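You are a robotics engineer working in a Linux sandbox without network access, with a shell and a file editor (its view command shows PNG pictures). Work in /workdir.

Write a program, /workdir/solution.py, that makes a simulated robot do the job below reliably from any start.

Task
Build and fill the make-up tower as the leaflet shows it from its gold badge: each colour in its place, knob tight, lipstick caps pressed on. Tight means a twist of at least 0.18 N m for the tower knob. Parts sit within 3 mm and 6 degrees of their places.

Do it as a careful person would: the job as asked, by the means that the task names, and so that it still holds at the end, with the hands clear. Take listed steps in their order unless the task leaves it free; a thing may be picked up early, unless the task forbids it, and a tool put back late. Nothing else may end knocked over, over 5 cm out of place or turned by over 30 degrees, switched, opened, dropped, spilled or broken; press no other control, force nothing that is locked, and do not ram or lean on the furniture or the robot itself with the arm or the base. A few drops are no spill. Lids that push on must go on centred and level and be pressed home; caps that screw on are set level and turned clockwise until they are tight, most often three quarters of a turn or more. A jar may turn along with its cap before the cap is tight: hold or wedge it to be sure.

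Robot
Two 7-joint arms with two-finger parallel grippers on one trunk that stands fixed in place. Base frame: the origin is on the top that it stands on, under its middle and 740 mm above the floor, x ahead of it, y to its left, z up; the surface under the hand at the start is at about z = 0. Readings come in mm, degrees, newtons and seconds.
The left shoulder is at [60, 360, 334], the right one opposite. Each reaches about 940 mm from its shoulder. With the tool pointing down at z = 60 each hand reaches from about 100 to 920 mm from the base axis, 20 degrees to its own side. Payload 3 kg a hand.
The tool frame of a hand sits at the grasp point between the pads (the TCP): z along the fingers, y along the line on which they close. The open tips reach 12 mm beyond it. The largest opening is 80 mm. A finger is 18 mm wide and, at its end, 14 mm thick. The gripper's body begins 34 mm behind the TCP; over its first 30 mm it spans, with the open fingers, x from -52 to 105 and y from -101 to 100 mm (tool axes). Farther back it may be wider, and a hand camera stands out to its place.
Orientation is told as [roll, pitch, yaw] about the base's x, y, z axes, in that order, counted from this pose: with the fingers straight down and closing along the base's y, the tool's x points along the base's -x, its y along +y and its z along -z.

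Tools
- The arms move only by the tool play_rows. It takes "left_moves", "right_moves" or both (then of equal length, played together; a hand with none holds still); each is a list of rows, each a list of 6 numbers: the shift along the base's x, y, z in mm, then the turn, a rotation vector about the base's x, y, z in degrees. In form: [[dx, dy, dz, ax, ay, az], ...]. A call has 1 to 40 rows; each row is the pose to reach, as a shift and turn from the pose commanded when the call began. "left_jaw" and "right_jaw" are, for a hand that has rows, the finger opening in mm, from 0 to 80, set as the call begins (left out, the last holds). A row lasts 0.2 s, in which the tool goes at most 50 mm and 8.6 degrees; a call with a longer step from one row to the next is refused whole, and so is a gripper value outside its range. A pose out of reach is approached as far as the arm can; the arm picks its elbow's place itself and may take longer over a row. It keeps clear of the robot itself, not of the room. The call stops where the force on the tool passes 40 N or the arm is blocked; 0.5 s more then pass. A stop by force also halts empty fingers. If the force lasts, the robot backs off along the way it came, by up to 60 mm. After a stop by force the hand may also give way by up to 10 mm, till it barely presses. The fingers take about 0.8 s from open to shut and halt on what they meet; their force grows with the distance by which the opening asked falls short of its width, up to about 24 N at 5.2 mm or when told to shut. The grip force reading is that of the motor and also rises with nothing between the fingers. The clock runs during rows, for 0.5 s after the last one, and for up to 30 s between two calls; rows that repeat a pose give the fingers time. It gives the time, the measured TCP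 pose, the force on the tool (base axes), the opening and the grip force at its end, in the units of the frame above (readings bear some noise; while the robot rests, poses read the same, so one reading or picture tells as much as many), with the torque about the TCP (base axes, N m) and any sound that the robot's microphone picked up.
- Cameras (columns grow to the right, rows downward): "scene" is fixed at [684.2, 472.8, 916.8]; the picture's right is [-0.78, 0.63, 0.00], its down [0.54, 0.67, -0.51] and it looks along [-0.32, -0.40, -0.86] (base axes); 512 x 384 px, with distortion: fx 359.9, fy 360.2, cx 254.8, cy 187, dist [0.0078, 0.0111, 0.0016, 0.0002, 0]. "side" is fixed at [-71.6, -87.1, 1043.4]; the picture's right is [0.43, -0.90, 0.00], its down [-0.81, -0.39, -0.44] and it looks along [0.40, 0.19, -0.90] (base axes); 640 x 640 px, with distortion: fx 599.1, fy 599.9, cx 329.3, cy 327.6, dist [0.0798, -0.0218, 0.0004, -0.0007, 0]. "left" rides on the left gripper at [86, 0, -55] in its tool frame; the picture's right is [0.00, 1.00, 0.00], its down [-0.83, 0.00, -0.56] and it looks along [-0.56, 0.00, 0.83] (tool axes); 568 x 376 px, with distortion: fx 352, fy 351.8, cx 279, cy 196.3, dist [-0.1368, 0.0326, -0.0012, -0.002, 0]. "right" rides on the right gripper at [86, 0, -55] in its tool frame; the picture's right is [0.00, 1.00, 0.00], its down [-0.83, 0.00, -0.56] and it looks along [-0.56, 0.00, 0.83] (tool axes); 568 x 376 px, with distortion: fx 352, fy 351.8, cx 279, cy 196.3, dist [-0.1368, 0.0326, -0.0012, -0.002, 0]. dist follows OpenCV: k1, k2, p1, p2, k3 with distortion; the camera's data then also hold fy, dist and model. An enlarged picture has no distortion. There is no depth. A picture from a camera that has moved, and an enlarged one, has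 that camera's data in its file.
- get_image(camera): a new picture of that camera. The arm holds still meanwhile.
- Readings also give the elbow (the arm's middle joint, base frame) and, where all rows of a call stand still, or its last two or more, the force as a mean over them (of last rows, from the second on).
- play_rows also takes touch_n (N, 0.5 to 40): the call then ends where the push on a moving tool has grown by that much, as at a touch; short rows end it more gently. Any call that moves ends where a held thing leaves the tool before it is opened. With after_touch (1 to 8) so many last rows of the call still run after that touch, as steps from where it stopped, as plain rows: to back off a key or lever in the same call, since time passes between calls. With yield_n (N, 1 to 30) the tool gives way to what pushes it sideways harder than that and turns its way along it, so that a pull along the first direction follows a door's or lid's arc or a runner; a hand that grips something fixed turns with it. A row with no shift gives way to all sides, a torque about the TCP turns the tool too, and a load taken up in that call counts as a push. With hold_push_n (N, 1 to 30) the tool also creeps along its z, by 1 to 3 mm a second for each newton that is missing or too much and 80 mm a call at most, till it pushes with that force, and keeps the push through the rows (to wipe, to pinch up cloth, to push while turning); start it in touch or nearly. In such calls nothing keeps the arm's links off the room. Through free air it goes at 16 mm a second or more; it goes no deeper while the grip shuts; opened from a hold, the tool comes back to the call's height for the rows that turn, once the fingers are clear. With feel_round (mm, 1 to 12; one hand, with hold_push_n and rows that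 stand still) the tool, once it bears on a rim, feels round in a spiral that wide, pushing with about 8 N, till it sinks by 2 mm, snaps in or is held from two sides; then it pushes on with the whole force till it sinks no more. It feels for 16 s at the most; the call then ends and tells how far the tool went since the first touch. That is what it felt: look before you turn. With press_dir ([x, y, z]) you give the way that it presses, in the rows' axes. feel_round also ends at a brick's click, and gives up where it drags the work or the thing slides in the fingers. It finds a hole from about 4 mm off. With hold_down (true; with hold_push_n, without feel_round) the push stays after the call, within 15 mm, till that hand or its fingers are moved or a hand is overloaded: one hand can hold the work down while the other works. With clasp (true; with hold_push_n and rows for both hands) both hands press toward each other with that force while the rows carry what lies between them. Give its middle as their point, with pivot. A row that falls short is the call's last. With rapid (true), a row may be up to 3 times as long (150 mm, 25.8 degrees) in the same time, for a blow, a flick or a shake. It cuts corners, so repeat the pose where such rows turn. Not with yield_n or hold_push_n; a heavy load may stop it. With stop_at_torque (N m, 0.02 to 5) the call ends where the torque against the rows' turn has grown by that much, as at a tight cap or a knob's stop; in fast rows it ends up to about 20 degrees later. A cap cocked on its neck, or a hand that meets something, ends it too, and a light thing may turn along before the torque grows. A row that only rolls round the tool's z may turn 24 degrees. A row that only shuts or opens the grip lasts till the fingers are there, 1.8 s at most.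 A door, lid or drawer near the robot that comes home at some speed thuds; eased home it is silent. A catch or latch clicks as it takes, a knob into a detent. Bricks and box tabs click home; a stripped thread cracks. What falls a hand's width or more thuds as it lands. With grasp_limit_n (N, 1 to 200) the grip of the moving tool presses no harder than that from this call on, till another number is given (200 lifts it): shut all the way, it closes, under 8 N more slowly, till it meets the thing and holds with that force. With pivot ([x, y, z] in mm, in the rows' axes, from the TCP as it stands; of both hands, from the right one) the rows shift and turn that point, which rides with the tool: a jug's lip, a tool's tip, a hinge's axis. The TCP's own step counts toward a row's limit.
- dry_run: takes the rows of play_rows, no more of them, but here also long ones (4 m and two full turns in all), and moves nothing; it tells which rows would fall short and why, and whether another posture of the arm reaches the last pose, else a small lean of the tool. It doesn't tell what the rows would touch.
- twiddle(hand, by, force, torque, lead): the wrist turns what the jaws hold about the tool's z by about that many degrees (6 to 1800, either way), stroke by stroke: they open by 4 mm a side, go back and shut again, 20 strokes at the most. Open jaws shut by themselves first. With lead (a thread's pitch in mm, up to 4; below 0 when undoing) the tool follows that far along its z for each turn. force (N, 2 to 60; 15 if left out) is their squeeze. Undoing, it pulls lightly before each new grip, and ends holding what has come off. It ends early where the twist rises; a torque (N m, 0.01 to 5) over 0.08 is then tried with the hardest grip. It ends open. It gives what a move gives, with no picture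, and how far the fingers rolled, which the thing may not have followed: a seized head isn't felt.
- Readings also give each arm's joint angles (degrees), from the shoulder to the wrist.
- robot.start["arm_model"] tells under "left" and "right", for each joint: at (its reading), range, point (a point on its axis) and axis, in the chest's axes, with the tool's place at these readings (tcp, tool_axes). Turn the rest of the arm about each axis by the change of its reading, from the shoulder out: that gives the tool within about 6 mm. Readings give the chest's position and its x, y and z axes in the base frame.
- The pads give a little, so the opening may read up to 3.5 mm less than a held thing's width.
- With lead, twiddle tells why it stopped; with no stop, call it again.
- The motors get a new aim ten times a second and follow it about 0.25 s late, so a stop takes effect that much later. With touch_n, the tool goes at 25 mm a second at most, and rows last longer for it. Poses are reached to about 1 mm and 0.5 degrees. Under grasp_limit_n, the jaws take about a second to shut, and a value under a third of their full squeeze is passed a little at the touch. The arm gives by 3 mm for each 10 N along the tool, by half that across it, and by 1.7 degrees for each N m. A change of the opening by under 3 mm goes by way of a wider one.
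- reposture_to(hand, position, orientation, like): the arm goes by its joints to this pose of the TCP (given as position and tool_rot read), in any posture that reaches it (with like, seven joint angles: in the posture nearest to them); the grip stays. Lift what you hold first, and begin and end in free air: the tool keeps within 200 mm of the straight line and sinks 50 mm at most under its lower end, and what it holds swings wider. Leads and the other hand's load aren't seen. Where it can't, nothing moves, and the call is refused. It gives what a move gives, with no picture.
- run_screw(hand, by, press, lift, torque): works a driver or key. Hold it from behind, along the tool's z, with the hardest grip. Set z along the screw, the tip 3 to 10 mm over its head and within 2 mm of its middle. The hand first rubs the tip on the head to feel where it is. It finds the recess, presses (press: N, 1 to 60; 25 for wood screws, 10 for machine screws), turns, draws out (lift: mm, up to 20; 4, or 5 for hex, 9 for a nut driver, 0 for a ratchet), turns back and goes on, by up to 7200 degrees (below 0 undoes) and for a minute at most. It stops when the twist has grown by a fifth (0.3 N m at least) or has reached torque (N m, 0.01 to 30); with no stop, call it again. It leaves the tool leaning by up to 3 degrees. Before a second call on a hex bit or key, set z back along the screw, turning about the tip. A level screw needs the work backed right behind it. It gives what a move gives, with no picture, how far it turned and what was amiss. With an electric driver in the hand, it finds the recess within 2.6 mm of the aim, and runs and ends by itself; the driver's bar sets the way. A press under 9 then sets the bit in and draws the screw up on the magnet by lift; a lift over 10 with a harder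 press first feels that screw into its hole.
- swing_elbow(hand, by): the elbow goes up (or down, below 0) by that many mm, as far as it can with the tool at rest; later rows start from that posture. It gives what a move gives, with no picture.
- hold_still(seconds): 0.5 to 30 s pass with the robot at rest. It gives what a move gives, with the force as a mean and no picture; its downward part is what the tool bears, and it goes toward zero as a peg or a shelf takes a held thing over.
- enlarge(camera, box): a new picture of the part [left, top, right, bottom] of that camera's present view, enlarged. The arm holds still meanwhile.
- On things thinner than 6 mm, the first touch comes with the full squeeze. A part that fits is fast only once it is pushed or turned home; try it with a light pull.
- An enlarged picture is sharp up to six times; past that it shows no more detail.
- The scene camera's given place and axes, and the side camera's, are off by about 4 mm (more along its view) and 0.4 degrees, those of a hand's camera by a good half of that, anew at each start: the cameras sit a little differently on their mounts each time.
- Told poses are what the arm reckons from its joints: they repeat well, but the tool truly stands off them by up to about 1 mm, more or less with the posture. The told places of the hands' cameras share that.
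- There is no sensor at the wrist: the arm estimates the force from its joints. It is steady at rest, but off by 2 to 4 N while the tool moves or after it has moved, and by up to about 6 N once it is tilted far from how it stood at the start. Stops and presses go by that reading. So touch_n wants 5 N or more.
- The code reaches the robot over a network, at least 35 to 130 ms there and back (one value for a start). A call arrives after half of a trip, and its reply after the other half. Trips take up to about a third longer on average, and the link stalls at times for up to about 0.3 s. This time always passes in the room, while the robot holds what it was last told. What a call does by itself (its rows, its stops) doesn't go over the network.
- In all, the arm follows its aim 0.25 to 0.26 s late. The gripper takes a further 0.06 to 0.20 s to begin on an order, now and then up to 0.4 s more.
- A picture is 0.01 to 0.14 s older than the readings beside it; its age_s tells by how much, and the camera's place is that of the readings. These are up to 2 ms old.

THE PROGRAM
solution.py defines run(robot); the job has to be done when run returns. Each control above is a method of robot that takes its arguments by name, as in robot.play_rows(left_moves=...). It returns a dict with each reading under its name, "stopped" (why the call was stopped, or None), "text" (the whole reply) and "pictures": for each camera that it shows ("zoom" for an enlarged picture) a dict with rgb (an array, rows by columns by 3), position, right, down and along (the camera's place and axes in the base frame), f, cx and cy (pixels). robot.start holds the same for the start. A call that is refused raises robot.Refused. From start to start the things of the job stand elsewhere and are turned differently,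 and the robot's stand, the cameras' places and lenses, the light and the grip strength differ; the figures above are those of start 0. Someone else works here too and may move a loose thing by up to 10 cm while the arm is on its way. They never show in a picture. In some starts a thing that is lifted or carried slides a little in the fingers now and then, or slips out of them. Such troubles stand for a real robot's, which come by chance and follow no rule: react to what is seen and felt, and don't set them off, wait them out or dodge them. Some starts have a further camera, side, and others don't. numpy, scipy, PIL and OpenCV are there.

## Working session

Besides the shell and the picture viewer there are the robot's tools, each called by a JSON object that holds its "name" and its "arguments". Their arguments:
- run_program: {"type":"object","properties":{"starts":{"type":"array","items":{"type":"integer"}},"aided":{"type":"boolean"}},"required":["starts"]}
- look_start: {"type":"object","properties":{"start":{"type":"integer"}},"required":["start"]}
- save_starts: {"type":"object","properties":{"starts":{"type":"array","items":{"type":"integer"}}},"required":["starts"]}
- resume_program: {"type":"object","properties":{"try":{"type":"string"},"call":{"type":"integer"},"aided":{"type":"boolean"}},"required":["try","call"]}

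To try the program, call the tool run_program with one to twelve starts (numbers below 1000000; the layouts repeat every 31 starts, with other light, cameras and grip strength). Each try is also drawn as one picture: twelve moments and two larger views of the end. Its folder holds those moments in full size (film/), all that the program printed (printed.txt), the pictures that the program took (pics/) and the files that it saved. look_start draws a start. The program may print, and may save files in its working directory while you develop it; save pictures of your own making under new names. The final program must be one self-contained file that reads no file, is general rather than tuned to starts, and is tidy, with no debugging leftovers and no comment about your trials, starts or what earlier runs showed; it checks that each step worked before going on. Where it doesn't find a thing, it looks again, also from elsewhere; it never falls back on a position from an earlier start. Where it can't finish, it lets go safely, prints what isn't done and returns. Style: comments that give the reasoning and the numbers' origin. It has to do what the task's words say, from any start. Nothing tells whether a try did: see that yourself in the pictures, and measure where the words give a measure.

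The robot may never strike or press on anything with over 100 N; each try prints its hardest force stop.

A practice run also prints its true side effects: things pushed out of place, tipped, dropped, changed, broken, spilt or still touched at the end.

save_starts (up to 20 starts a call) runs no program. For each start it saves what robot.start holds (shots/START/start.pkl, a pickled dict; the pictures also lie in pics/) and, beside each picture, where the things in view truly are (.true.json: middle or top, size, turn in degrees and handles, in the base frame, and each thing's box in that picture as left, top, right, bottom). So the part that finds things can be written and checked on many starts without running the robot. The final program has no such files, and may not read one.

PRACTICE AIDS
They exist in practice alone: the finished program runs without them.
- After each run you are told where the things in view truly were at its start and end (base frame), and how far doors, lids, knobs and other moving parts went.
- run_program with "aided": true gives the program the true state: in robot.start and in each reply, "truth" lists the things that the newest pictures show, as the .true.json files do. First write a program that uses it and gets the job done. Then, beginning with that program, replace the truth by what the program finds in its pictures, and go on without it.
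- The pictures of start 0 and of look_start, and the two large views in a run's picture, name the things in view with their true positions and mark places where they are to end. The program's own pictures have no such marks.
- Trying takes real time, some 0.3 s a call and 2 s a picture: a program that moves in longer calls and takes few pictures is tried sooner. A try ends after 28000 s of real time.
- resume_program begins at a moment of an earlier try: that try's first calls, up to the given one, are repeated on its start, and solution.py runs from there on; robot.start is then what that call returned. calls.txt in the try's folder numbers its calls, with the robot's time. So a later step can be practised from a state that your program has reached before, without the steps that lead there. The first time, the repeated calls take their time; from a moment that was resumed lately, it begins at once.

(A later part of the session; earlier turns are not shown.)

```bash
cd /workdir; cat src/e_rig.py src/f_scene.py
```

```text
# ---------------------------------------------------------------- driving a hand

TRAVEL = 210.0  # the TCP's height on the way: a fin hangs 43 below it, and the full tower is 147 high
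HOVER = 80.0  # this far over a thing the hand camera has it in the middle of its picture
EMPTY = 1.2  # a smaller opening holds nothing: a fin, the thinnest thing, reads 2.4
TABLE = box((-2000, 2000), (-2000, 2000), (-50, 0))


def raised(pose, height=TRAVEL):
    return shift(z=max(0, height - pose[2, 3])) @ pose


def paced(poses, step=45.0, angle=7.5):
    """Rows at an even pace along a string of poses. A row may go 50 mm and turn 8.6 degrees."""
    changes = np.array([difference(a, b) for a, b in zip(poses, poses[1:])])
    lengths = np.maximum(np.linalg.norm(changes[:, :3], axis=1) / step, np.linalg.norm(changes[:, 3:], axis=1) / angle)
    ends = np.cumsum(lengths + 1e-9)
    marks = np.linspace(0, ends[-1], int(ends[-1]) + 2)[1:]
    legs = np.minimum(np.searchsorted(ends, marks), len(ends) - 1)
    return [nudged(poses[k + 1], changes[k] * (mark - ends[k]) / (lengths[k] + 1e-9)) for k, mark in zip(legs, marks)]


class Hand:
    """One arm with its gripper, its camera and what it holds."""

    def __init__(self, robot, name):
        chest = shift(*robot.start["chest position"])
        chest[:3, :3] = np.array(robot.start["chest axes"]).T
        self.robot, self.name, self.arm = robot, name, Arm(robot.start["arm_model"][name], chest)
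        self.side = 1 if name == "left" else -1
        self.mount = np.eye(4)  # how the camera sits off its told place
        self.greys, self.offsets = [], []
        self.load = self.held = None  # the thing in the fingers, and its pose in the tool frame
        # High up before its own shoulder, a hand is out of the other one's way.
        self.rest = tool_pose((360, 440 * self.side, 560), 0)
        self.resting = self.bulk(self.arm.solve(self.rest[None], self.arm.seeds(self.rest[None]))[0][0])
        self.aim, self.readings = np.eye(4), 0
        self.read(robot.start)

    def read(self, reply):
        """Takes in the readings. The arm repeats more finely than they tell, so its aim follows their mean."""
        self.pose = shift(*reply[self.name + "_position"])
        self.pose[:3, :3] = Rotation.from_euler("xyz", reply[self.name + "_tool_rot"], degrees=True).as_matrix()
        self.pose = self.pose @ DOWN
        self.joints = np.array(reply[self.name + "_joint angles"], float)
        self.width = reply[self.name + "_width"]
        self.force, self.torque = (np.array(reply[self.name + key]) for key in ("_force", "_ft_torque"))
        off = difference(self.aim, self.pose)
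        lost = reply["stopped"] or np.linalg.norm(off[:3]) > 2.5 or np.linalg.norm(off[3:]) > 1.5
        self.readings = 1 if lost else min(self.readings + 1, 6)
        self.aim = nudged(self.aim, off / self.readings)
        self.heard = reply.get("heard")
        if self.load and self.width < EMPTY:
            dropped, self.load = self.load, None
            dropped.pose = self.pose @ self.held
            note("DROPPED", dropped.kind, dropped.pose, reply["stopped"], self.heard)
            raise Lost(dropped)
        if self.load:
            self.load.pose = self.pose @ self.held

    def rows(self, poses):
        """Past half a turn a rotation vector flips over, but the robot wants it carried on."""
        rows = np.array([difference(self.aim, pose) for pose in poses])
        for before, spin in zip(rows[:, 3:], rows[1:, 3:]):
            spin[:] = min(spin, spin - 360 * unit(spin), key=lambda same: np.linalg.norm(same - before))
        return rows

    def play(self, poses, jaw=None, **options):
        """Goes through the poses and tells why it stopped, if it did."""
        if jaw is not None:
            options[self.name + "_jaw"] = float(jaw)
        while poses:
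            # A call has 40 rows at most, and its rotation vectors have to stay under half a turn.
            turns = np.array([np.linalg.norm(difference(self.aim, pose)[3:]) for pose in poses[:40]])
            count = np.argmax(np.r_[turns, 180] > 160)
            reply = self.robot.play_rows(**{self.name + "_moves": self.rows(poses[:count]).tolist()}, **options)
            self.aim, poses = poses[count - 1], poses[count:]
            self.read(reply)
            if reply["stopped"]:
                return reply["stopped"]
            poses = poses and paced([self.aim, poses[0]], 48, 8.2) + poses[1:]
            options.pop(self.name + "_jaw", None)
        return None

    def line(self, *goals, step=45.0, **options):
        """Straight from goal to goal."""
        legs = zip([self.aim, *goals], goals)
        return self.play([pose for leg in legs for pose in paced(leg, step)], **options)

    def jaws(self, opening, **options):
        self.play([self.aim], opening, **options)

    def can_follow(self, poses):
        """Whether the robot itself finds all of these poses in reach."""
        rows = self.rows(poses)[::-max(3, len(poses) // 39 + 1)][::-1]
        return "fall short" not in self.robot.dry_run(**{self.name + "_moves": rows.tolist()})["text"]

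    def steady_torque(self):
        """The mean of a few readings at rest; a single one is off by about 0.05 N m."""
        torques = []
        for _ in range(4):
            self.read(self.robot.hold_still(seconds=0.5))
            torques.append(self.torque)
        note("torques", np.array(torques)[:, 2])
        return np.mean(torques, 0)

    def bulk(self, joints):
        """The arm as solids, for the other one to keep off."""
        centres, radii = self.arm.balls(joints[None], beads((0, 0, -30), (0, 0, -200), 3, 105))
        return [cylinder(r, z - r, z + r, None, x, y) for (x, y, z), r in zip(centres[0], radii)] + self.arm.foot

    def look(self):
        """A new picture. The colour cast belongs to the camera, the brightness to each picture."""
        data = self.robot.get_image(camera=self.name)["pictures"][self.name]
        grey = table_grey(data["rgb"])
        self.greys.append(grey / grey.mean())
        # The cast is taken from the first pictures, which show mostly table.
        grey = np.median(self.greys[:5], 0) * grey.mean()
        # The camera's told place is steadier than the readings, but stands off them by a fixed shift.
        tool = camera_pose(data) @ inverse(CAMERA)
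        self.offsets.append(self.pose[:3, 3] - tool[:3, 3])
        self.pose = shift(*np.mean(self.offsets, 0)) @ tool
        if self.load:
            self.load.pose = self.pose @ self.held
        half = self.width / 2
        fingers = [solid for side in (-1, 1)
                   for solid in (box((-10.5, 10.5), (side * (half - 1.5), side * (half + 15)), (-7, 11)),
                                 box((-12, 12), (side * (half + 2), side * (half + 28)), (-40, -5)))]
        riders = placed(self.pose, fingers) + (self.load.solids() if self.load else [])
        return Picture(data, grey, self.pose @ CAMERA @ self.mount, riders)

    def calibrate(self, pictures):
        """Finds the camera's true place on its mount from the open fingers, and corrects the pictures.

        The black pads show two sure edges: the tip, and the seam to the white finger. Their places
        are means over many pictures. The unpainted boxes keep all other edges out of the fit.
        """
        pads, fingers = [], []
        for side in (-1, 1):
            inner, groove, seam, outer = side * (self.width / 2 + np.array([0, 3.5, 9.4, 14]))
            pads.append(box((0, 9), (groove, seam), (-3, 9.3), "pad"))
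            fingers += [box((0, 9), (seam, outer), (-3, 9.3), "white"), box((-9, 9.1), (inner, groove), (-3, 9.4)),
                        box((-9, 9.1), (inner, outer), (-9, -3))]
        changes = []
        for picture in pictures:
            tool, bare = picture.camera @ inverse(CAMERA), picture.without(len(picture.riders))
            mount = fit([bare], pads, tool, placed(tool, fingers), (0,) * 6, reaches=(7, 4, 2, 1, 0.7),
                        camera_spread=(2, 2, 3, 0.1, 0.1, 0.15))[1]
            changes.append(difference(np.eye(4), mount))
        self.mount = nudged(np.eye(4), np.median(changes, 0))
        for picture in pictures:
            picture.camera = picture.camera @ self.mount


def camera_at(position, yaw, lean):
    """The tool pose that has the hand camera at this position."""
    return tool_pose(position, yaw, lean) @ shift(*-CAMERA[:3, 3])


# ---------------------------------------------------------------- keeping track of the things

class Thing:
    """Something on the table, in a hand, or on another thing: in the fin rack or in the tower."""

    def __init__(self, kind, pose, on=None):
        self.kind, self.pose, self.shape, self.on = kind, pose, SHAPES[kind], on

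    def solids(self):
        return placed(self.pose, self.shape)

    def root(self):
        return self.on.root() if self.on else self


# What to look for, plain things first: each hides its part of the pictures from the later ones.
# `period` is the turn after which it looks the same; `least` lies between the matches of the thing
# itself and those of its look-alikes.
Sought = namedtuple("Sought", "count paint period least")
SOUGHT = {"tray": Sought(1, "white", 90, 0.25), "fin rack": Sought(1, "fin", 180, 0.25),
          "wooden rack": Sought(1, "wood", 180, 0.6), **{colour: Sought(1, colour, 0, 0.4) for colour in POTS[1:]},
          **{colour: Sought(1, colour, 0, 0.12) for colour in LIPSTICKS[::-1]},
          "knob": Sought(1, "gold", 0, 0.3), "cap": Sought(4, "gold", 0, 0.35), "black": Sought(1, "black", 0, 0.5),
          "fin": Sought(4, "fin", 180, 0.25), "base": Sought(1, "white", 90, 0.2)}
IN_RACK = [shift(0, 34 * k, 4) for k in (-1.5, -0.5, 0.5, 1.5)]
FULL_RACK = SHAPES["fin rack"] + [solid for slot in IN_RACK for solid in placed(slot, SHAPES["fin"])]
# Camera position, yaw and lean for the left hand; with their mirror images they cover the table.
VIEWS = [((440, 350, 480), 0, 34), ((400, 30, 480), 0, 24), ((230, 110, 450), 0, 38),
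         ((250, 170, 430), -10, 62), ((240, 420, 450), 0, 40)]
OTHER_VIEWS = [((420, 520, 430), 30, 30), ((480, 200, 430), 0, 10), ((330, 60, 400), -40, 34),
               ((200, 130, 380), 30, 55), ((260, 560, 400), -20, 40)]


class Scene:
    """The two hands and all that is known to be round them."""

    def __init__(self, robot):
        self.hands = [Hand(robot, name) for name in HANDS]
        self.things, self.base = [], None
        self.refused = []  # hands and poses that the robot found out of reach
        self.slots = []  # where fins were taken from the rack
        self.doubted = []  # things that a closer look didn't bear out

    def all(self, kind):
        return [thing for thing in self.things if thing.kind == kind]

    def others(self, *skipped):
        """The solids that stand on the table."""
        skipped = [*skipped, *[hand.load for hand in self.hands]]
        return [*POST, *[solid for hand in self.hands for solid in hand.arm.foot],
                *[solid for thing in self.things if thing not in skipped for solid in thing.solids()]]

    def other(self, hand):
        return self.hands[hand is self.hands[0]]

    # ------------------------------------------------------------ moving through free air

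    def costs(self, hand, tools, ways, opening, skipped=None):
        """For each tool pose, how awkward it is to come down to it along its way; inf if it can't be done."""
        costs = np.full(len(tools), np.inf)
        stations = np.repeat(tools[:, None], 7, 1)
        stations[..., :3, 3] += np.array([0, 10, 22, 36, 55, HOVER, HOVER])[:, None] * ways[:, None]
        stations[:, -1, 2, 3] = np.maximum(stations[:, -1, 2, 3], TRAVEL)
        balls, solids = hand_balls(opening), [TABLE, *self.others(skipped)]
        centres = balls[:, :3] @ stations[..., :3, :3].swapaxes(-1, -2) + stations[..., None, :3, 3]
        gaps = clearance(centres, balls[:, 3], solids, 12).min(1)
        free = (gaps > 0.5) & (np.linalg.norm(tools[:, :2, 3] - hand.arm.shoulder[:2], axis=1) < 900)
        for other, tool in self.refused:
            free &= (other is not hand) | (np.abs(tools - tool)[:, :3].max(1) > [0.1, 0.1, 0.1, 8]).any(1)
        if free.any():
            poses = stations[free][:, [0, -2, -1]].reshape(-1, 4, 4)
            joints, reached = hand.arm.solve(poses, hand.arm.seeds(poses), 25)
            centres, radii = hand.arm.balls(joints, balls[balls[:, 3] > 20])
            tall = POST[-1:] + [solid for leaflet in self.all("leaflet") for solid in leaflet.solids()]
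            room = np.minimum(clearance(centres[:, 11:], radii[11:], self.other(hand).resting, 70) - 20,
                              clearance(centres[:, 11:], radii[11:], tall, 50))
            slack = np.where(reached & (room > 10), hand.arm.slack(joints), -np.inf).reshape(-1, 3).min(1)
            rolled = np.ptp(joints[:, 6].reshape(-1, 3), axis=1) > 90
            costs[free] = (10 / gaps[free] + np.maximum(20 - slack, 0) / 8 + np.where(rolled, np.inf, 0)
                           + np.maximum(40 - room.reshape(-1, 3).min(1), 0) / 15)
        return costs

    def route(self, hand, goal):
        """Rows up, across and down to the goal. Across, the joints turn evenly, which keeps them in range."""
        arm, ends = hand.arm, np.array([raised(hand.aim), raised(goal)])
        home = tool_pose((380, 280 * hand.side, 380), 0)[None]
        seeds = np.r_[[hand.joints], arm.seeds(np.r_[ends[1:], home])]
        (start, end, home), reached = arm.solve(np.r_[ends, home], seeds)
        if not reached[1]:
            return []
        tall = POST + self.other(hand).bulk(self.other(hand).joints)
        solids, balls = self.others() + tall, hand_balls(80)
        best = None
        vias = [[]] + [[np.r_[q, (start[6] + end[6]) * share / 2 + home[6] * (1 - share)]]
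                       for q in (home[:6], (start + end + home)[:6] / 3) for share in (1, 0.5)]
        for via in vias + [[np.r_[home[:6], start[6]], np.r_[home[:6], end[6]]]]:
            knots = [start, *via, end]
            joints = np.vstack([np.linspace(a, b, 40) for a, b in zip(knots, knots[1:])])
            poses = np.array([raised(pose) for pose in arm.tool(joints)])
            centres, radii = arm.balls(arm.solve(poses[::2], joints[::2], 6, False)[0], balls)
            links = len(arm.link_balls)
            gaps = np.minimum(clearance(centres[:, links:], radii[links:], solids),
                              clearance(centres[:, 12:links], radii[12:links], tall))
            # The ends may be close to something; the way between them should be no closer.
            short = min(25, gaps[0] - 2, gaps[-1] - 2) - gaps.min()
            if best is None or short < best[0]:
                best = short, gaps.min(), poses
            if short <= 0:
                break
        if best[1] < 3:
            return []
        return [*paced([hand.aim, ends[0]]), *paced([ends[0], *best[2][1:-1], ends[1]]), *paced([ends[1], goal])]

    def way_to(self, hand, goal, then=()):
        """The rows to the goal, once the robot has agreed to them and to the further poses."""
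        self.park(self.other(hand))
        rows = self.route(hand, goal)
        if not rows or then and not hand.can_follow([*rows, *then]):
            self.refused.append((hand, [goal, *then][-1]))
            raise OutOfReach(f"the {hand.name} hand has no way there")
        return rows

    def go(self, hand, goal, then=()):
        stopped = hand.play(self.way_to(hand, goal, then), None if hand.load else 80)
        if stopped or np.abs(difference(hand.pose, goal)).max() > 6:
            self.refused.append((hand, [goal, *then][-1]))
            raise Trouble(f"the {hand.name} hand didn't arrive ({stopped})")

    def park(self, hand):
        if np.abs(difference(hand.pose, hand.rest)).max() > 10:
            hand.play(self.route(hand, hand.rest))

    # ------------------------------------------------------------ looking

    def overview(self, hand, views):
        pictures = []
        for (x, y, z), yaw, lean in views:
            view = camera_at((x, y * hand.side, z), yaw * hand.side, lean)
            with suppress(OutOfReach):
                self.go(hand, view, [view] * (views is not VIEWS))
                pictures.append(hand.look())
        return pictures

    def views_round(self, pose, height):
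        """Yields pictures of a place from one side after the other, for as long as they are asked for."""
        views = np.array([shift(*pose[:2, 3]) @ turn(z=yaw) @ camera_at((-190, 0, height), 0, 0)
                          for yaw in range(-120, 181, 60)])
        able = {hand: self.costs(hand, views, np.zeros((len(views), 3)), 80) < 3 for hand in self.hands}
        wanted = np.ones(len(views), bool)
        for hand in sorted(self.hands, key=lambda hand: (bool(hand.load), -able[hand].sum())):
            for k in np.flatnonzero(able[hand] & wanted):
                with suppress(OutOfReach):
                    self.go(hand, views[k], [views[k]])
                    wanted[k] = False
                    yield hand.look()

    def ever_wider(self, pose):
        """Yields sets of pictures: round the place, if one is given, and then of the whole table."""
        if pose is not None:
            yield list(itertools.islice(self.views_round(pose, 320), 3))
        for views in (VIEWS, OTHER_VIEWS):
            yield [picture for hand in self.hands for picture in self.overview(hand, views)]

    def survey(self):
        """Finds the leaflet, which is in the arms' way, then the base, all loose things and the badge."""
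        pictures = []
        for views in (VIEWS, OTHER_VIEWS):
            for hand in self.hands:
                new = self.overview(hand, views)
                if views is VIEWS:
                    hand.calibrate(new)
                pictures += new
            overview = Overview(pictures)
            leaflet = overview.leaflet()
            self.things = [] if leaflet is None else [Thing("leaflet", leaflet)]
            found = overview.find(SHAPES["base"][:2], "white", [np.eye(4)], self.others(), 3)
            note("base", leaflet, found)
            if self.things and found and found[0][0] > SOUGHT["base"].least:
                self.base = Thing("base", found[0][1])
                self.things.append(self.base)
                self.find_missing(pictures)
                if not self.find_badge():
                    raise Trouble("the badge wasn't found")
                return
        raise Trouble("the base wasn't found" if self.things else "the leaflet wasn't found")

    def outfit(self, thing):
        """The shape of a thing with the fins that stand in it, and all other solids. Pink edges are the surest."""
        parts = [thing] + [fin for fin in self.all("fin") if fin.on is thing]
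        return [solid for part in parts for solid in placed(inverse(thing.pose), part.solids())], self.others(*parts)

    def whole(self, root):
        """The shape of a thing with all that is on it, and all other solids."""
        parts = [thing for thing in self.things if thing.root() is root]
        return [solid for part in parts for solid in placed(inverse(root.pose), part.solids())], self.others(*parts)

    def find_badge(self):
        """Turns the base's frame to the badge, which is outside the rim in line with a slot. Tells if it was seen."""
        base, pictures = self.base, []
        shape, others = self.whole(base)
        patch = np.array([turn(z=angle)[:3, 0] * 88 + [0, 0, z] for angle in range(-7, 8, 2) for z in (8, 12, 16)])
        for picture in self.views_round(base.pose, 225):
            pictures.append(picture)
            if len(pictures) < 2:
                continue
            pose = fit(pictures, base.shape[:2], base.pose, others, reaches=(8, 4, 2))[0]
            pose = settle(pictures[-3:], shape, [pose @ turn(z=yaw) for yaw in range(-45, 45, 3)], 2, others, 2)
            scores = np.zeros(4)
            for k, view in itertools.product(range(4), pictures):
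                points = carried(pose @ turn(z=90 * k), patch)
                shown = view.shows(points, others + placed(pose, shape))
                if unit(view.camera[:3, 3] - points[0]) @ (pose @ turn(z=90 * k))[:3, 0] > 0.2 and shown.mean() > 0.4:
                    scores[k] = max(scores[k], likeness(view.at(view.pixels(points[shown])[None]), "gold").mean())
            note("badge", pose, scores, match(pictures, shape, pose, others))
            # The badge shows as 0.7 or more, the bare rim as next to nothing.
            if scores.max() > 0.35 + np.sort(scores)[-2]:
                self.move(base, pose @ turn(z=90 * scores.argmax()))
                return True
        return False

    def find_missing(self, pictures):
        overview = Overview(pictures)
        for kind, (count, paint, period, least) in SOUGHT.items():
            if len(self.all(kind)) == count:
                continue
            shape = FULL_RACK if kind == "fin rack" else SHAPES[kind]
            poses = [turn(z=yaw) for yaw in range(0, period or 1, 4)]
            found = overview.find(shape, paint, poses, self.others(), 8 if paint in ("gold", "black") else 4)
            note(kind, found[:count + 1 - len(self.all(kind))])
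            found = [(score - 0.15 * sum(t.kind == kind and apart(t.pose, pose) < 8 for t in self.doubted), pose)
                     for score, pose in found]
            for score, pose in sorted(found, key=lambda item: -item[0]):
                known = self.all(kind)
                if score > least and len(known) < count and all(apart(pose, thing.pose) > 15 for thing in known):
                    self.things.append(Thing(kind, pose))
                    if kind == "fin rack":
                        self.things += [Thing("fin", pose @ slot, self.things[-1]) for slot in IN_RACK]

    def look_for(self, kind, near=None):
        """Looks till one more thing of this kind is known."""
        known = len(self.all(kind))
        for pictures in self.ever_wider(near):
            self.find_missing(pictures)
            if len(self.all(kind)) > known:
                return
        raise Trouble(f"the {NAMES.get(kind, kind)} wasn't found")

    def find_again(self, lost):
        """Finds a thing that isn't where it was. The tower and the fin rack move with all that is on them."""
        root = lost.root()
        if root.kind in ("base", "fin rack"):
            shape, others = self.whole(root)
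            for pictures in self.ever_wider(root.pose):
                pictures, pose = nearest(pictures, root.pose, 3), root.pose
                # It may have gone 100 mm. What shows of it changes on the way, hence the steps.
                for radius, step, yaws in ((115, 5, range(-40, 41, 10)), (30, 3, range(-45, 46, 5))):
                    pose = search(pictures, shape, [pose @ turn(z=yaw) for yaw in yaws], disc(radius, step), others, step)
                pose = settle(pictures, shape, [pose], 6, others)
                score = match(pictures, shape, pose, others) or 0
                note("again", root.kind, difference(root.pose, pose), score)
                if score > SOUGHT[root.kind].least:
                    self.move(root, pose)
                    break
            else:
                raise Trouble(f"the {root.kind} wasn't found again")
            if root is self.base:
                self.find_badge()
            sought = SOUGHT[lost.kind]
            score = match(pictures, lost.shape, lost.pose, self.others(lost), sought.paint) or 0
            note("still there", lost.kind, score)
            if lost is root or any(thing.on is lost for thing in self.things) or score > sought.least:
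                return
        self.things.remove(lost)
        self.doubted.append(lost)
        self.look_for(lost.kind, lost.pose)

    def locate(self, thing, pictures, radius, rise=0.6):
        """The thing's pose near the known one, and how well the newest picture shows it there."""
        shape, others = self.outfit(thing)
        # The arm's own error in height, up to 1 mm, would shift what it sees aslant; so the height is fitted too.
        pose = settle(pictures, shape, [thing.pose], radius, others, 1.5, (10, 10, rise, 0, 0, 5))
        score = match(pictures[-1:], shape, pose, others, SOUGHT[thing.kind].paint) or 0
        note("locate" if rise < 1 else "sits", thing.kind, difference(thing.pose, pose), score)
        pose[2, 3] = thing.pose[2, 3]
        return pose, score

    def confirm(self, thing, pictures, radius):
        """Brings the pose of a thing, or of the tower that it is part of, up to date."""
        pose, score = self.locate(thing, pictures, radius)
        if score < SOUGHT[thing.kind].least:
            raise Lost(thing)
        self.move(thing, pose)

    def move(self, thing, pose):
        """A fin has play in the rack; all else moves with what it is on, and what is on it."""
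        change = pose @ inverse(thing.pose)
        for part in [thing] if thing.kind == "fin" else [t for t in self.things if t.root() is thing.root()]:
            part.pose = change @ part.pose
```

```bash
cd /workdir; cat src/c_vision.py
```

```text
# ---------------------------------------------------------------- pictures

# Red, green and blue of faces that look up, in parts of the table's grey, as measured in pictures.
PAINTS = {"table": (0.85, 0.85, 0.85), "white": (1.6, 1.53, 1.43), "shine": (0.6, 0.6, 0.6), "pad": (0.25, 0.25, 0.25),
          "gold": (1.2, 0.93, 0.42), "fin": (1.6, 1.0, 0.94), "wood": (1.3, 0.9, 0.6), "dark wood": (0.8, 0.55, 0.4),
          "black": (0.5, 0.5, 0.5), "yellow": (1.87, 1.57, 0.6), "green": (1.13, 1.43, 1.08),
          "blue": (0.92, 1.13, 1.47), "purple": (0.8, 0.46, 0.8), "pink": (1.5, 0.9, 1.04),
          "orange": (1.55, 0.87, 0.52), "red": (1.3, 0.45, 0.46), None: (np.nan,) * 3}


def tint(colours):
    """Hue and strength of colours, whatever their brightness, as complex numbers."""
    red, green, blue = np.moveaxis(np.log(np.asarray(colours) + 0.03), -1, 0)
    return (red - blue) / 2 ** 0.5 + 1j * (red + blue - 2 * green) / 6 ** 0.5


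def likeness(colours, paint):
    """From 0 to 1, how much the colours look like the paint. Shine and blur weaken a hue but keep it."""
    seen = tint(colours)
    if paint in ("white", "black"):
        return np.clip((0.25 - np.abs(seen)) / 0.1, 0, 1)
    wanted = tint(PAINTS[paint])
    seen = seen * np.conj(wanted) / abs(wanted)
    strong = np.clip(2.5 * seen.real / abs(wanted) - 0.5, 0, 1)
    return strong * np.exp(-(seen.imag / (0.03 + 0.2 * np.abs(seen))) ** 2)


def table_grey(rgb):
    """The middle one of the colours without much hue, which is the table's."""
    sample = rgb[::4, ::4].reshape(-1, 3) + 1.0
    plain = np.abs(tint(sample)) < 0.22
    return np.median(sample[plain] if plain.any() else sample, 0)


def camera_pose(data):
    pose = shift(*data["position"])
    pose[:3, :3] = Rotation.from_matrix(np.column_stack([data["right"], data["down"], data["along"]])).as_matrix()
    return pose


class Picture:
    """One picture of a hand camera, in parts of the table's grey. `riders` are the fingers and their load."""

    def __init__(self, data, grey, camera, riders):
        self.camera, self.riders = camera, riders
        self.focal = np.array([data["f"], data.get("fy", data["f"])])
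        self.centre = np.array([data["cx"], data["cy"]])
        self.lens = np.array(data.get("dist", np.zeros(5)), float)
        self.size = np.array(data["rgb"].shape[1::-1])
        self.colours = cv2.GaussianBlur((data["rgb"] / grey).astype(np.float32), (0, 0), 0.7)

    def without(self, count):
        """The same picture, with the last so many riders no longer taken to hide anything."""
        bare = copy(self)
        bare.riders = self.riders[:-count]
        return bare

    def pixels(self, points, camera=None):
        camera = self.camera if camera is None else camera
        local = (points - camera[:3, 3]) @ camera[:3, :3]
        x, y = np.moveaxis(np.clip(local[..., :2] / np.maximum(local[..., 2:], 1), -1.5, 1.5), -1, 0)
        k1, k2, p1, p2, k3 = self.lens
        square = x * x + y * y
        radial = 1 + square * (k1 + square * (k2 + square * k3))
        bent = np.stack([x * radial + 2 * p1 * x * y + p2 * (square + 2 * x * x),
                         y * radial + 2 * p2 * x * y + p1 * (square + 2 * y * y)], -1)
        return bent * self.focal + self.centre

    def inside(self, pixels, margin=3):
        return ((pixels > margin) & (pixels < self.size - 1 - margin)).all(-1)

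    def at(self, pixels, image=None):
        """The colours, or another image's values, at a table of pixels."""
        return cv2.remap(self.colours if image is None else image, pixels.astype(np.float32), None,
                         cv2.INTER_LINEAR, borderMode=cv2.BORDER_REPLICATE)

    def cover(self, solids):
        """An image that is one where the fingers or these solids are."""
        image = np.zeros(self.size[::-1], np.float32)
        for solid in [*self.riders, *solids]:
            rim = np.exp(2j * np.pi * np.arange(12) / 12) if solid.round else np.array([1 + 1j, 1 - 1j, 1j - 1, -1 - 1j])
            corners = np.c_[np.tile(np.c_[rim.real, rim.imag], (2, 1)), np.repeat([-1, 1], len(rim))] * solid.half
            corners = carried(solid.pose, corners)
            if ((corners - self.camera[:3, 3]) @ self.camera[:3, 2] > 20).all():
                cv2.fillConvexPoly(image, cv2.convexHull(self.pixels(corners).astype(np.int32)), 1)
        return cv2.dilate(image, np.ones((5, 5)))

    def shows(self, points, others=()):
        """Which of the points are in the picture and not hidden."""
        eye = self.camera[:3, 3]
        hidden = cast(eye, unit(points - eye), [*self.riders, *others])[2] < np.linalg.norm(points - eye, axis=1)
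        return self.inside(self.pixels(points)) & ~hidden


# ---------------------------------------------------------------- matching shapes to pictures

def edges(solid, eye, spacing):
    """Rows of point, direction and the way to the rounded corner, along the solid's edges."""
    def line(start, end):
        count = max(3, round(np.linalg.norm(end - start) / spacing))
        points = start + np.outer((np.arange(count) + 0.5) / count, end - start)
        return np.c_[points, np.tile(unit(end - start), (count, 1)), np.zeros((count, 3))]

    rows, (radius, _, half) = [], solid.half
    if solid.round:
        eye = carried(inverse(solid.pose), eye)
        for wall, z in itertools.product([radius, solid.bore][:1 + bool(solid.bore)], (-half, half)):
            angles = np.linspace(0, 2 * np.pi, round(2 * np.pi * wall / spacing), endpoint=False)
            out = np.c_[np.cos(angles), np.sin(angles), 0 * angles]
            sunk = -0.29 * solid.fillet * (z > 0) * (out + [0, 0, 1])  # a quarter round's middle
            rows.append(np.c_[wall * out + [0, 0, z], np.cross([0, 0, 1], out), sunk])
        for side in (-1, 1) if np.hypot(*eye[:2]) > radius else ():
            angle = np.arctan2(eye[1], eye[0]) + side * np.arccos(radius / np.hypot(*eye[:2]))
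            limb = radius * np.array([np.cos(angle), np.sin(angle), 0])
            rows.append(line(limb - [0, 0, half], limb + [0, 0, half - solid.fillet]))
    else:
        for corner, axis in itertools.product(itertools.product((-1, 1), repeat=3), range(3)):
            if corner[axis] < 0:
                start = solid.half * corner
                rows.append(line(start, start * (1 - 2 * np.eye(3)[axis])))
    rows = np.vstack(rows).reshape(-1, 3, 3) @ solid.pose[:3, :3].T
    rows[:, 0] += solid.pose[:3, 3]
    return rows


class Outline:
    """The edges of a shape that a picture should show, and the step in colour across each.

    Looking for that very step keeps a match off shadows and off the other side of a thin wall.
    """

    def __init__(self, picture, shape, pose, others, camera=None):
        camera = picture.camera if camera is None else camera
        eye, solids = camera[:3, 3], placed(pose, shape)
        depth = np.linalg.norm(pose[:3, 3] - eye)
        spacing = max(1 + max(solid.half.max() for solid in shape) / 35, 2.5 * depth / picture.focal[0])
        rows = [edges(solid, eye, spacing) for solid in solids]
        owner = np.repeat(np.arange(len(rows)), [len(r) for r in rows])
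        points, directions, sunk = np.moveaxis(np.vstack(rows), 1, 0)
        across = unit(np.cross(points - eye, directions))
        solids += [*others, *picture.riders]
        paints = np.array([PAINTS[solid.paint] for solid in solids] + [PAINTS["table"]])
        sides, own = [], []
        for side in (-0.2, 0.2):
            which, normals, far = cast(eye, unit(points + side * across - eye), solids)
            # Upright faces get about half the light, and what lies behind an edge is in its shade.
            shade = (0.55 + 0.45 * normals[:, 2].clip(0)) * np.where((which == owner) | (which < 0), 1, 0.87)
            sides.append(paints[which] * shade[:, None])
            own.append(which == owner)
        step = np.nan_to_num(sides[1] - sides[0])
        pixels = picture.pixels(points + sunk, camera)
        along = unit(picture.pixels(points + sunk + 0.1 * directions, camera) - pixels)
        normals = along[:, ::-1] * [-1, 1]
        scale = ((picture.pixels(points + sunk + across, camera) - pixels) * normals).sum(1)
        size = np.linalg.norm(step, axis=1)
        keep = (own[0] | own[1]) & (size > 0.2) & picture.inside(pixels)
        self.picture, self.count = picture, keep.sum()
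        self.points = carried(inverse(pose), (points + sunk)[keep])
        self.normals = (normals * np.sign(scale)[:, None])[keep]
        self.scale = np.abs(scale[keep])  # pixels to a mm
        # Shadows change the brightness but not the hue, so a step in hue is trusted where there is one.
        hue = step - step.mean(1, keepdims=True)
        sought = hue + (step - hue) * np.clip(1.5 - np.linalg.norm(hue, axis=1, keepdims=True) / 0.14, 0.05, 1)
        self.step = sought[keep] / (sought * step)[keep].sum(1, keepdims=True)
        self.weights = np.minimum(size[keep], 0.8)
        self.inward = np.where(own[1], 1.0, -1.0)[keep]
        self.paints = np.array([solid.paint for solid in shape], object)[owner[keep]]

    def found(self, spots, half):
        """The steps across the edges (the last axis but one of `spots`), in parts of those expected."""
        found = ((self.picture.at(spots + half) - self.picture.at(spots - half)) * self.step).sum(-1)
        return np.where(self.paints == "shine", np.abs(found), found)  # shine may be light or dark

    def agreement(self, poses, width):
        """For each pose, the weighted sum of the steps that are found within `width` mm."""
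        pixels = self.picture.pixels(self.points @ poses[:, :3, :3].transpose(0, 2, 1) + poses[:, None, :3, 3])
        half = self.normals * np.maximum(width * self.scale, 1.3)[:, None]
        return np.clip(self.found(pixels, half) / 0.5, -1, 1) @ self.weights

    def painted(self, pose, paint):
        """The likeness to the paint just inside the edges that should have it."""
        pixels = self.picture.pixels(carried(pose, self.points))
        pixels += self.normals * (self.inward * np.maximum(self.scale, 2))[:, None]
        return likeness(self.picture.at(pixels[None])[0], paint)[self.paints == paint]

    def measure(self, pixels, reach):
        """How far from these pixels the steps lie within `reach` mm, and how sure each is."""
        span = np.maximum(reach * self.scale, 1.5)[:, None]
        offsets = np.linspace(-1, 1, 21) * span
        found = self.found(pixels + offsets.T[..., None] * self.normals, self.normals * np.maximum(span / 8, 0.8)).T
        best = (found * np.exp(-0.5 * (offsets / span) ** 2)).argmax(1)
        rows = np.arange(len(best))
        for _ in range(3):  # the nearer steps were favoured; this climbs to the chosen one's peak
            best = np.clip(best, 1, 19)
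            best += np.sign(found[rows, best + 1] - found[rows, best - 1]).astype(int) * (
                np.maximum(found[rows, best + 1], found[rows, best - 1]) > found[rows, best])
        inner = np.clip(best, 1, 19)
        before, peak, after = (found[rows, inner + k] for k in (-1, 0, 1))
        fine = np.clip(0.5 * (before - after) / np.minimum(before - 2 * peak + after, -1e-6), -1, 1)
        sure = np.clip(peak / 0.2, 0, 1) ** 2 * (best == inner) * self.weights
        return offsets[rows, inner] + fine * span[:, 0] / 10, sure


def outlines(pictures, shape, pose, others):
    middle = carried(pose, [0, 0, 15])
    near = [solid for solid in others if distance(middle, solid) < 250]
    found = [Outline(picture, shape, pose, near) for picture in pictures
             if picture.inside(picture.pixels(middle), -picture.size[0] / 4)]
    return [outline for outline in found if outline.count >= 12]


def changed(pose, frame, change):
    """The pose after a shift and turn in the frame's axes, about the frame's origin."""
    return frame @ shift(*change[:3]) @ turn(*change[3:]) @ inverse(frame) @ pose


ON_TABLE = (20, 20, 0, 0, 0, 20)  # how far a standing thing may be off: x, y, z and the turns about them


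def fit(pictures, shape, pose, others=(), spread=ON_TABLE, frame=None, reaches=(3, 1.5, 0.7), camera_spread=(0,) * 6):
    """Moves a shape, and the camera on its mount if that has a spread, till the edges match.

    The spreads are the errors to be expected, in the axes of `frame` and of the camera.
    """
    frame = shift(*pose[:3, 3]) if frame is None else frame
    spread = np.r_[spread, camera_spread].astype(float)
    free, change = np.flatnonzero(spread), np.zeros(12)
    near = [solid for solid in others if distance(pose[:3, 3], solid) < 250]

    def state(change):
        return changed(pose, frame, change[:6]), shift(*change[6:9]) @ turn(*change[9:])

    for reach in reaches:
        trials = [state(change + 0.05 * np.eye(12)[k]) for k in free]
        now, mount = state(change)
        slopes, offsets, weights = [], [], []
        for picture in pictures:
            outline = Outline(picture, shape, now, near, picture.camera @ mount)
            if outline.count < 12:
                continue
            pixels = picture.pixels(carried(now, outline.points), picture.camera @ mount)
            offset, sure = outline.measure(pixels, reach)
            moves = [picture.pixels(carried(p, outline.points), picture.camera @ m) - pixels for p, m in trials]
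            # A pixel's noise and the shape's own error make one unit; neighbours err alike, so that
            # a picture counts as some twenty measurements.
            error = np.hypot(0.4, (0.15 + reach / 6) * outline.scale)
            slopes.append((np.stack(moves, 1) * outline.normals[:, None]).sum(-1) / 0.05 / error[:, None])
            offsets.append(offset / error)
            weights.append(sure * 20 / max(outline.weights.sum(), 20))
        if not slopes:
            break
        slopes, offsets, weights = np.vstack(slopes), np.concatenate(offsets), np.concatenate(weights)
        step, prior = np.zeros(len(free)), spread[free] ** -2.0
        for tolerance in (9, 4, 2, 1.5, 1.5):
            weighted = slopes.T * weights / (1 + ((offsets - slopes @ step) / tolerance) ** 2)
            step = np.linalg.solve(weighted @ slopes + np.diag(prior), weighted @ offsets - prior * change[free])
        change[free] += step
    return state(change)


def match(pictures, shape, pose, others=(), paint=None):
    """From 0 to 1, how well the two best pictures show the shape there; None if none can tell."""
    scores = []
    for outline in outlines(pictures, shape, pose, others):
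        score = outline.agreement(pose[None], 0.6)[0] / (outline.weights.sum() + 2)
        if paint:
            colour = outline.painted(pose, paint)
            score *= min(1, 1.6 * colour.mean()) if len(colour) > 5 else 0.5
        scores.append(score)
    return np.mean(sorted(scores)[-2:]) if scores else None


def disc(radius, step):
    line = np.arange(-(radius // step), radius // step + 1) * step
    return np.array([(x, y, 0) for x in line for y in line if np.hypot(x, y) <= radius])


def search(pictures, shape, poses, shifts, others, step):
    """Of the poses, each tried with all the shifts, which lie a step apart, the one that fits best."""
    best, best_score = poses[0], -np.inf
    for pose in poses:
        trials = np.tile(pose, (len(shifts), 1, 1))
        trials[:, :3, 3] += carried(turn(z=heading(pose)), shifts)
        seen = outlines(pictures, shape, pose, others)
        if seen:
            scores = sum(o.agreement(trials, 0.7 * step) for o in seen) / sum(o.weights.sum() + 5 for o in seen)
            if scores.max() > best_score:
                best, best_score = trials[scores.argmax()], scores.max()
    return best


def settle(pictures, shape, poses, radius, others, step=1.5, spread=ON_TABLE):
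    """A search and a fit. Long edges outweigh short ones till they are matched, so it is done twice."""
    for _ in range(1 if all(solid.round for solid in shape) else 2):
        pose = search(pictures, shape, poses, disc(radius, step), others, step)
        poses = [fit(pictures, shape, pose, others, spread, reaches=(1.4 * step, 1.2, 0.7))[0]]
    return poses[0]


CELL = 4.0  # of the table's map, which reaches as far as the arms do
MAP = np.stack(np.meshgrid(np.arange(-180, 900, CELL), np.arange(-900, 900, CELL), indexing="ij"), -1)


class Overview:
    """Pictures laid over each other on a map of the table, to tell where to look for a thing."""

    def __init__(self, pictures):
        self.pictures, self.lookups = pictures, {}
        # The table is grey; the floor and the furniture round it are wood.
        plain = self.blend(lambda colours: np.abs(tint(colours)) < 0.2, 0)
        cells = cv2.findNonZero((blurred(np.nan_to_num(plain), 15) > 0.8).astype(np.uint8))
        self.table = np.zeros(MAP.shape[:2], np.uint8)
        if cells is not None:
            cv2.fillConvexPoly(self.table, cv2.convexHull(cells), 1)
        floor = blurred(np.nan_to_num(1 - plain), 45) > 0.58 * blurred(np.isfinite(plain), 45) + 0.01
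        self.table &= 1 - cv2.dilate(floor.astype(np.uint8), np.ones((5, 5)))

    def blend(self, level, height, others=()):
        """The mean over the pictures of an image made from their colours, for each cell at that height."""
        if height not in self.lookups:
            points = np.dstack([MAP, np.full(MAP.shape[:2], height)])
            self.lookups[height] = [picture.pixels(points).astype(np.float32) for picture in self.pictures]
        total, views = np.zeros((2, *MAP.shape[:2]))
        for picture, pixels in zip(self.pictures, self.lookups[height]):
            shown = picture.inside(pixels) & (picture.at(pixels, picture.cover(others)) < 0.5)
            total += shown * picture.at(pixels, level(picture.colours).astype(np.float32))
            views += shown
        return total / np.where(views > 0, views, np.nan)

    def spots(self, paint, height, radius, count, others):
        """The free places on the table where a patch of that paint and size stands out most."""
        def level(colours):
            bright = np.log(colours.min(-1) + 0.03)
            if paint == "black":  # a black lid may shine like the table, but its rim is always dark
                return 8 * np.clip(cv2.GaussianBlur(bright, (0, 0), 3) - bright - 0.04, 0, 0.2) * likeness(colours, paint)
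            return bright if paint == "white" else likeness(colours, paint)

        levels = np.nan_to_num(self.blend(level, height, others)) * self.table
        line = np.arange(-int(radius / CELL) - 2, int(radius / CELL) + 3) * CELL / (1.2 * radius)
        dome = np.clip(1 - line ** 2 - line[:, None] ** 2, 0, 1)
        inner, outer = cv2.filter2D(levels, -1, dome / dome.sum()), blurred(levels, 5)
        # It has to stand out on seven sides of eight: a neighbour may be alike, but a line isn't a patch.
        sides = [np.roll(outer, np.round(turn(z=45 * k)[:2, 0] * (1.3 * radius + 12) / CELL).astype(int), (0, 1))
                 for k in range(8)]
        patch = inner - np.sort(sides, 0)[-2]
        peaks = np.argwhere((inner == cv2.dilate(inner, np.ones((len(line) // 2 | 1,) * 2))) & (patch > 0.015))
        peaks = sorted(map(tuple, peaks), key=lambda cell: -patch[cell])[:80]
        points = np.array([[*MAP[cell], 10] for cell in peaks]).reshape(-1, 1, 3)
        return points[clearance(points, np.zeros(1), others) > 5, 0, :2][:count] if peaks else []

    def leaflet(self):
        """The leaflet's pose, from its foot: a straight step to white, 420 long and no longer."""
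        level = self.blend(lambda colours: np.log(colours.min(-1) + 0.03), 0)
        steps = np.nan_to_num(np.clip(np.roll(level, -1, 0) - np.roll(level, 1, 0), -0.3, 0.3))
        along = np.arange(-300, 301, CELL)
        best, pose = 0, None
        for yaw in range(-30, 31):
            kernel = np.zeros((91, len(along)), np.float32)
            cells = carried(turn(z=yaw), np.c_[0 * along, along, 0 * along])[:, :2] / CELL
            rows, columns = np.round(cells + np.array(kernel.shape) // 2).astype(int).T
            kernel[rows, columns] = np.where(np.abs(along) < 210, 1, -1)
            scores = cv2.filter2D(steps, -1, kernel, borderType=cv2.BORDER_CONSTANT) * (MAP[..., 0] > 300)
            if scores.max() > best:
                best, pose = scores.max(), shift(*MAP.reshape(-1, 2)[scores.argmax()]) @ turn(z=yaw)
        return pose if best > 10 else None

    def find(self, shape, paint, poses, others, tries=4, enough=1.0):
        """Scores and poses of the likeliest places of a shape that rests in one of these poses."""
        coloured = [solid for solid in placed(poses[0], shape) if solid.paint == paint]
        middle = np.mean([solid.pose[:3, 3] for solid in coloured], 0)
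        radius = max((np.abs(solid.pose[:2, 3] - middle[:2]) + np.abs(solid.pose[:2, :3]) @ solid.half).max()
                     for solid in coloured)
        found = []
        for spot in self.spots(paint, 10 * round(middle[2] / 10), radius, tries, others):
            trials = [shift(*spot) @ pose for pose in poses]
            pictures = nearest(self.pictures, trials[0], 3)
            pose = settle(pictures, shape, trials[::2], 28 + radius / 4, others, 2.2 + radius / 60)
            if len(poses) > 1 and (match(pictures, shape, pose, others) or 0) > 0.1:
                pose = settle(pictures, shape, [shift(*pose[:2, 3]) @ rest for rest in poses], 5, others, 2.2)
            if clearance(carried(pose, [[*middle[:2], 10]]), np.zeros(1), others) > min(radius, 19) - 8:
                found.append((match(pictures, shape, pose, others, paint) or 0, pose))
                if found[-1][0] > enough:
                    break
        return sorted(found, key=lambda item: -item[0])


def blurred(level, width):
    return cv2.GaussianBlur(level.astype(np.float32), (0, 0), width / CELL)


def nearest(pictures, pose, count):
    """The pictures that have this place nearest to their middle and not behind the fingers."""
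    middle = carried(pose, [[0, 0, 15]])
    showing = [picture for picture in pictures if picture.shows(middle)[0]]
    return sorted(showing, key=lambda picture: np.linalg.norm(picture.pixels(middle) - picture.centre))[:count]
```

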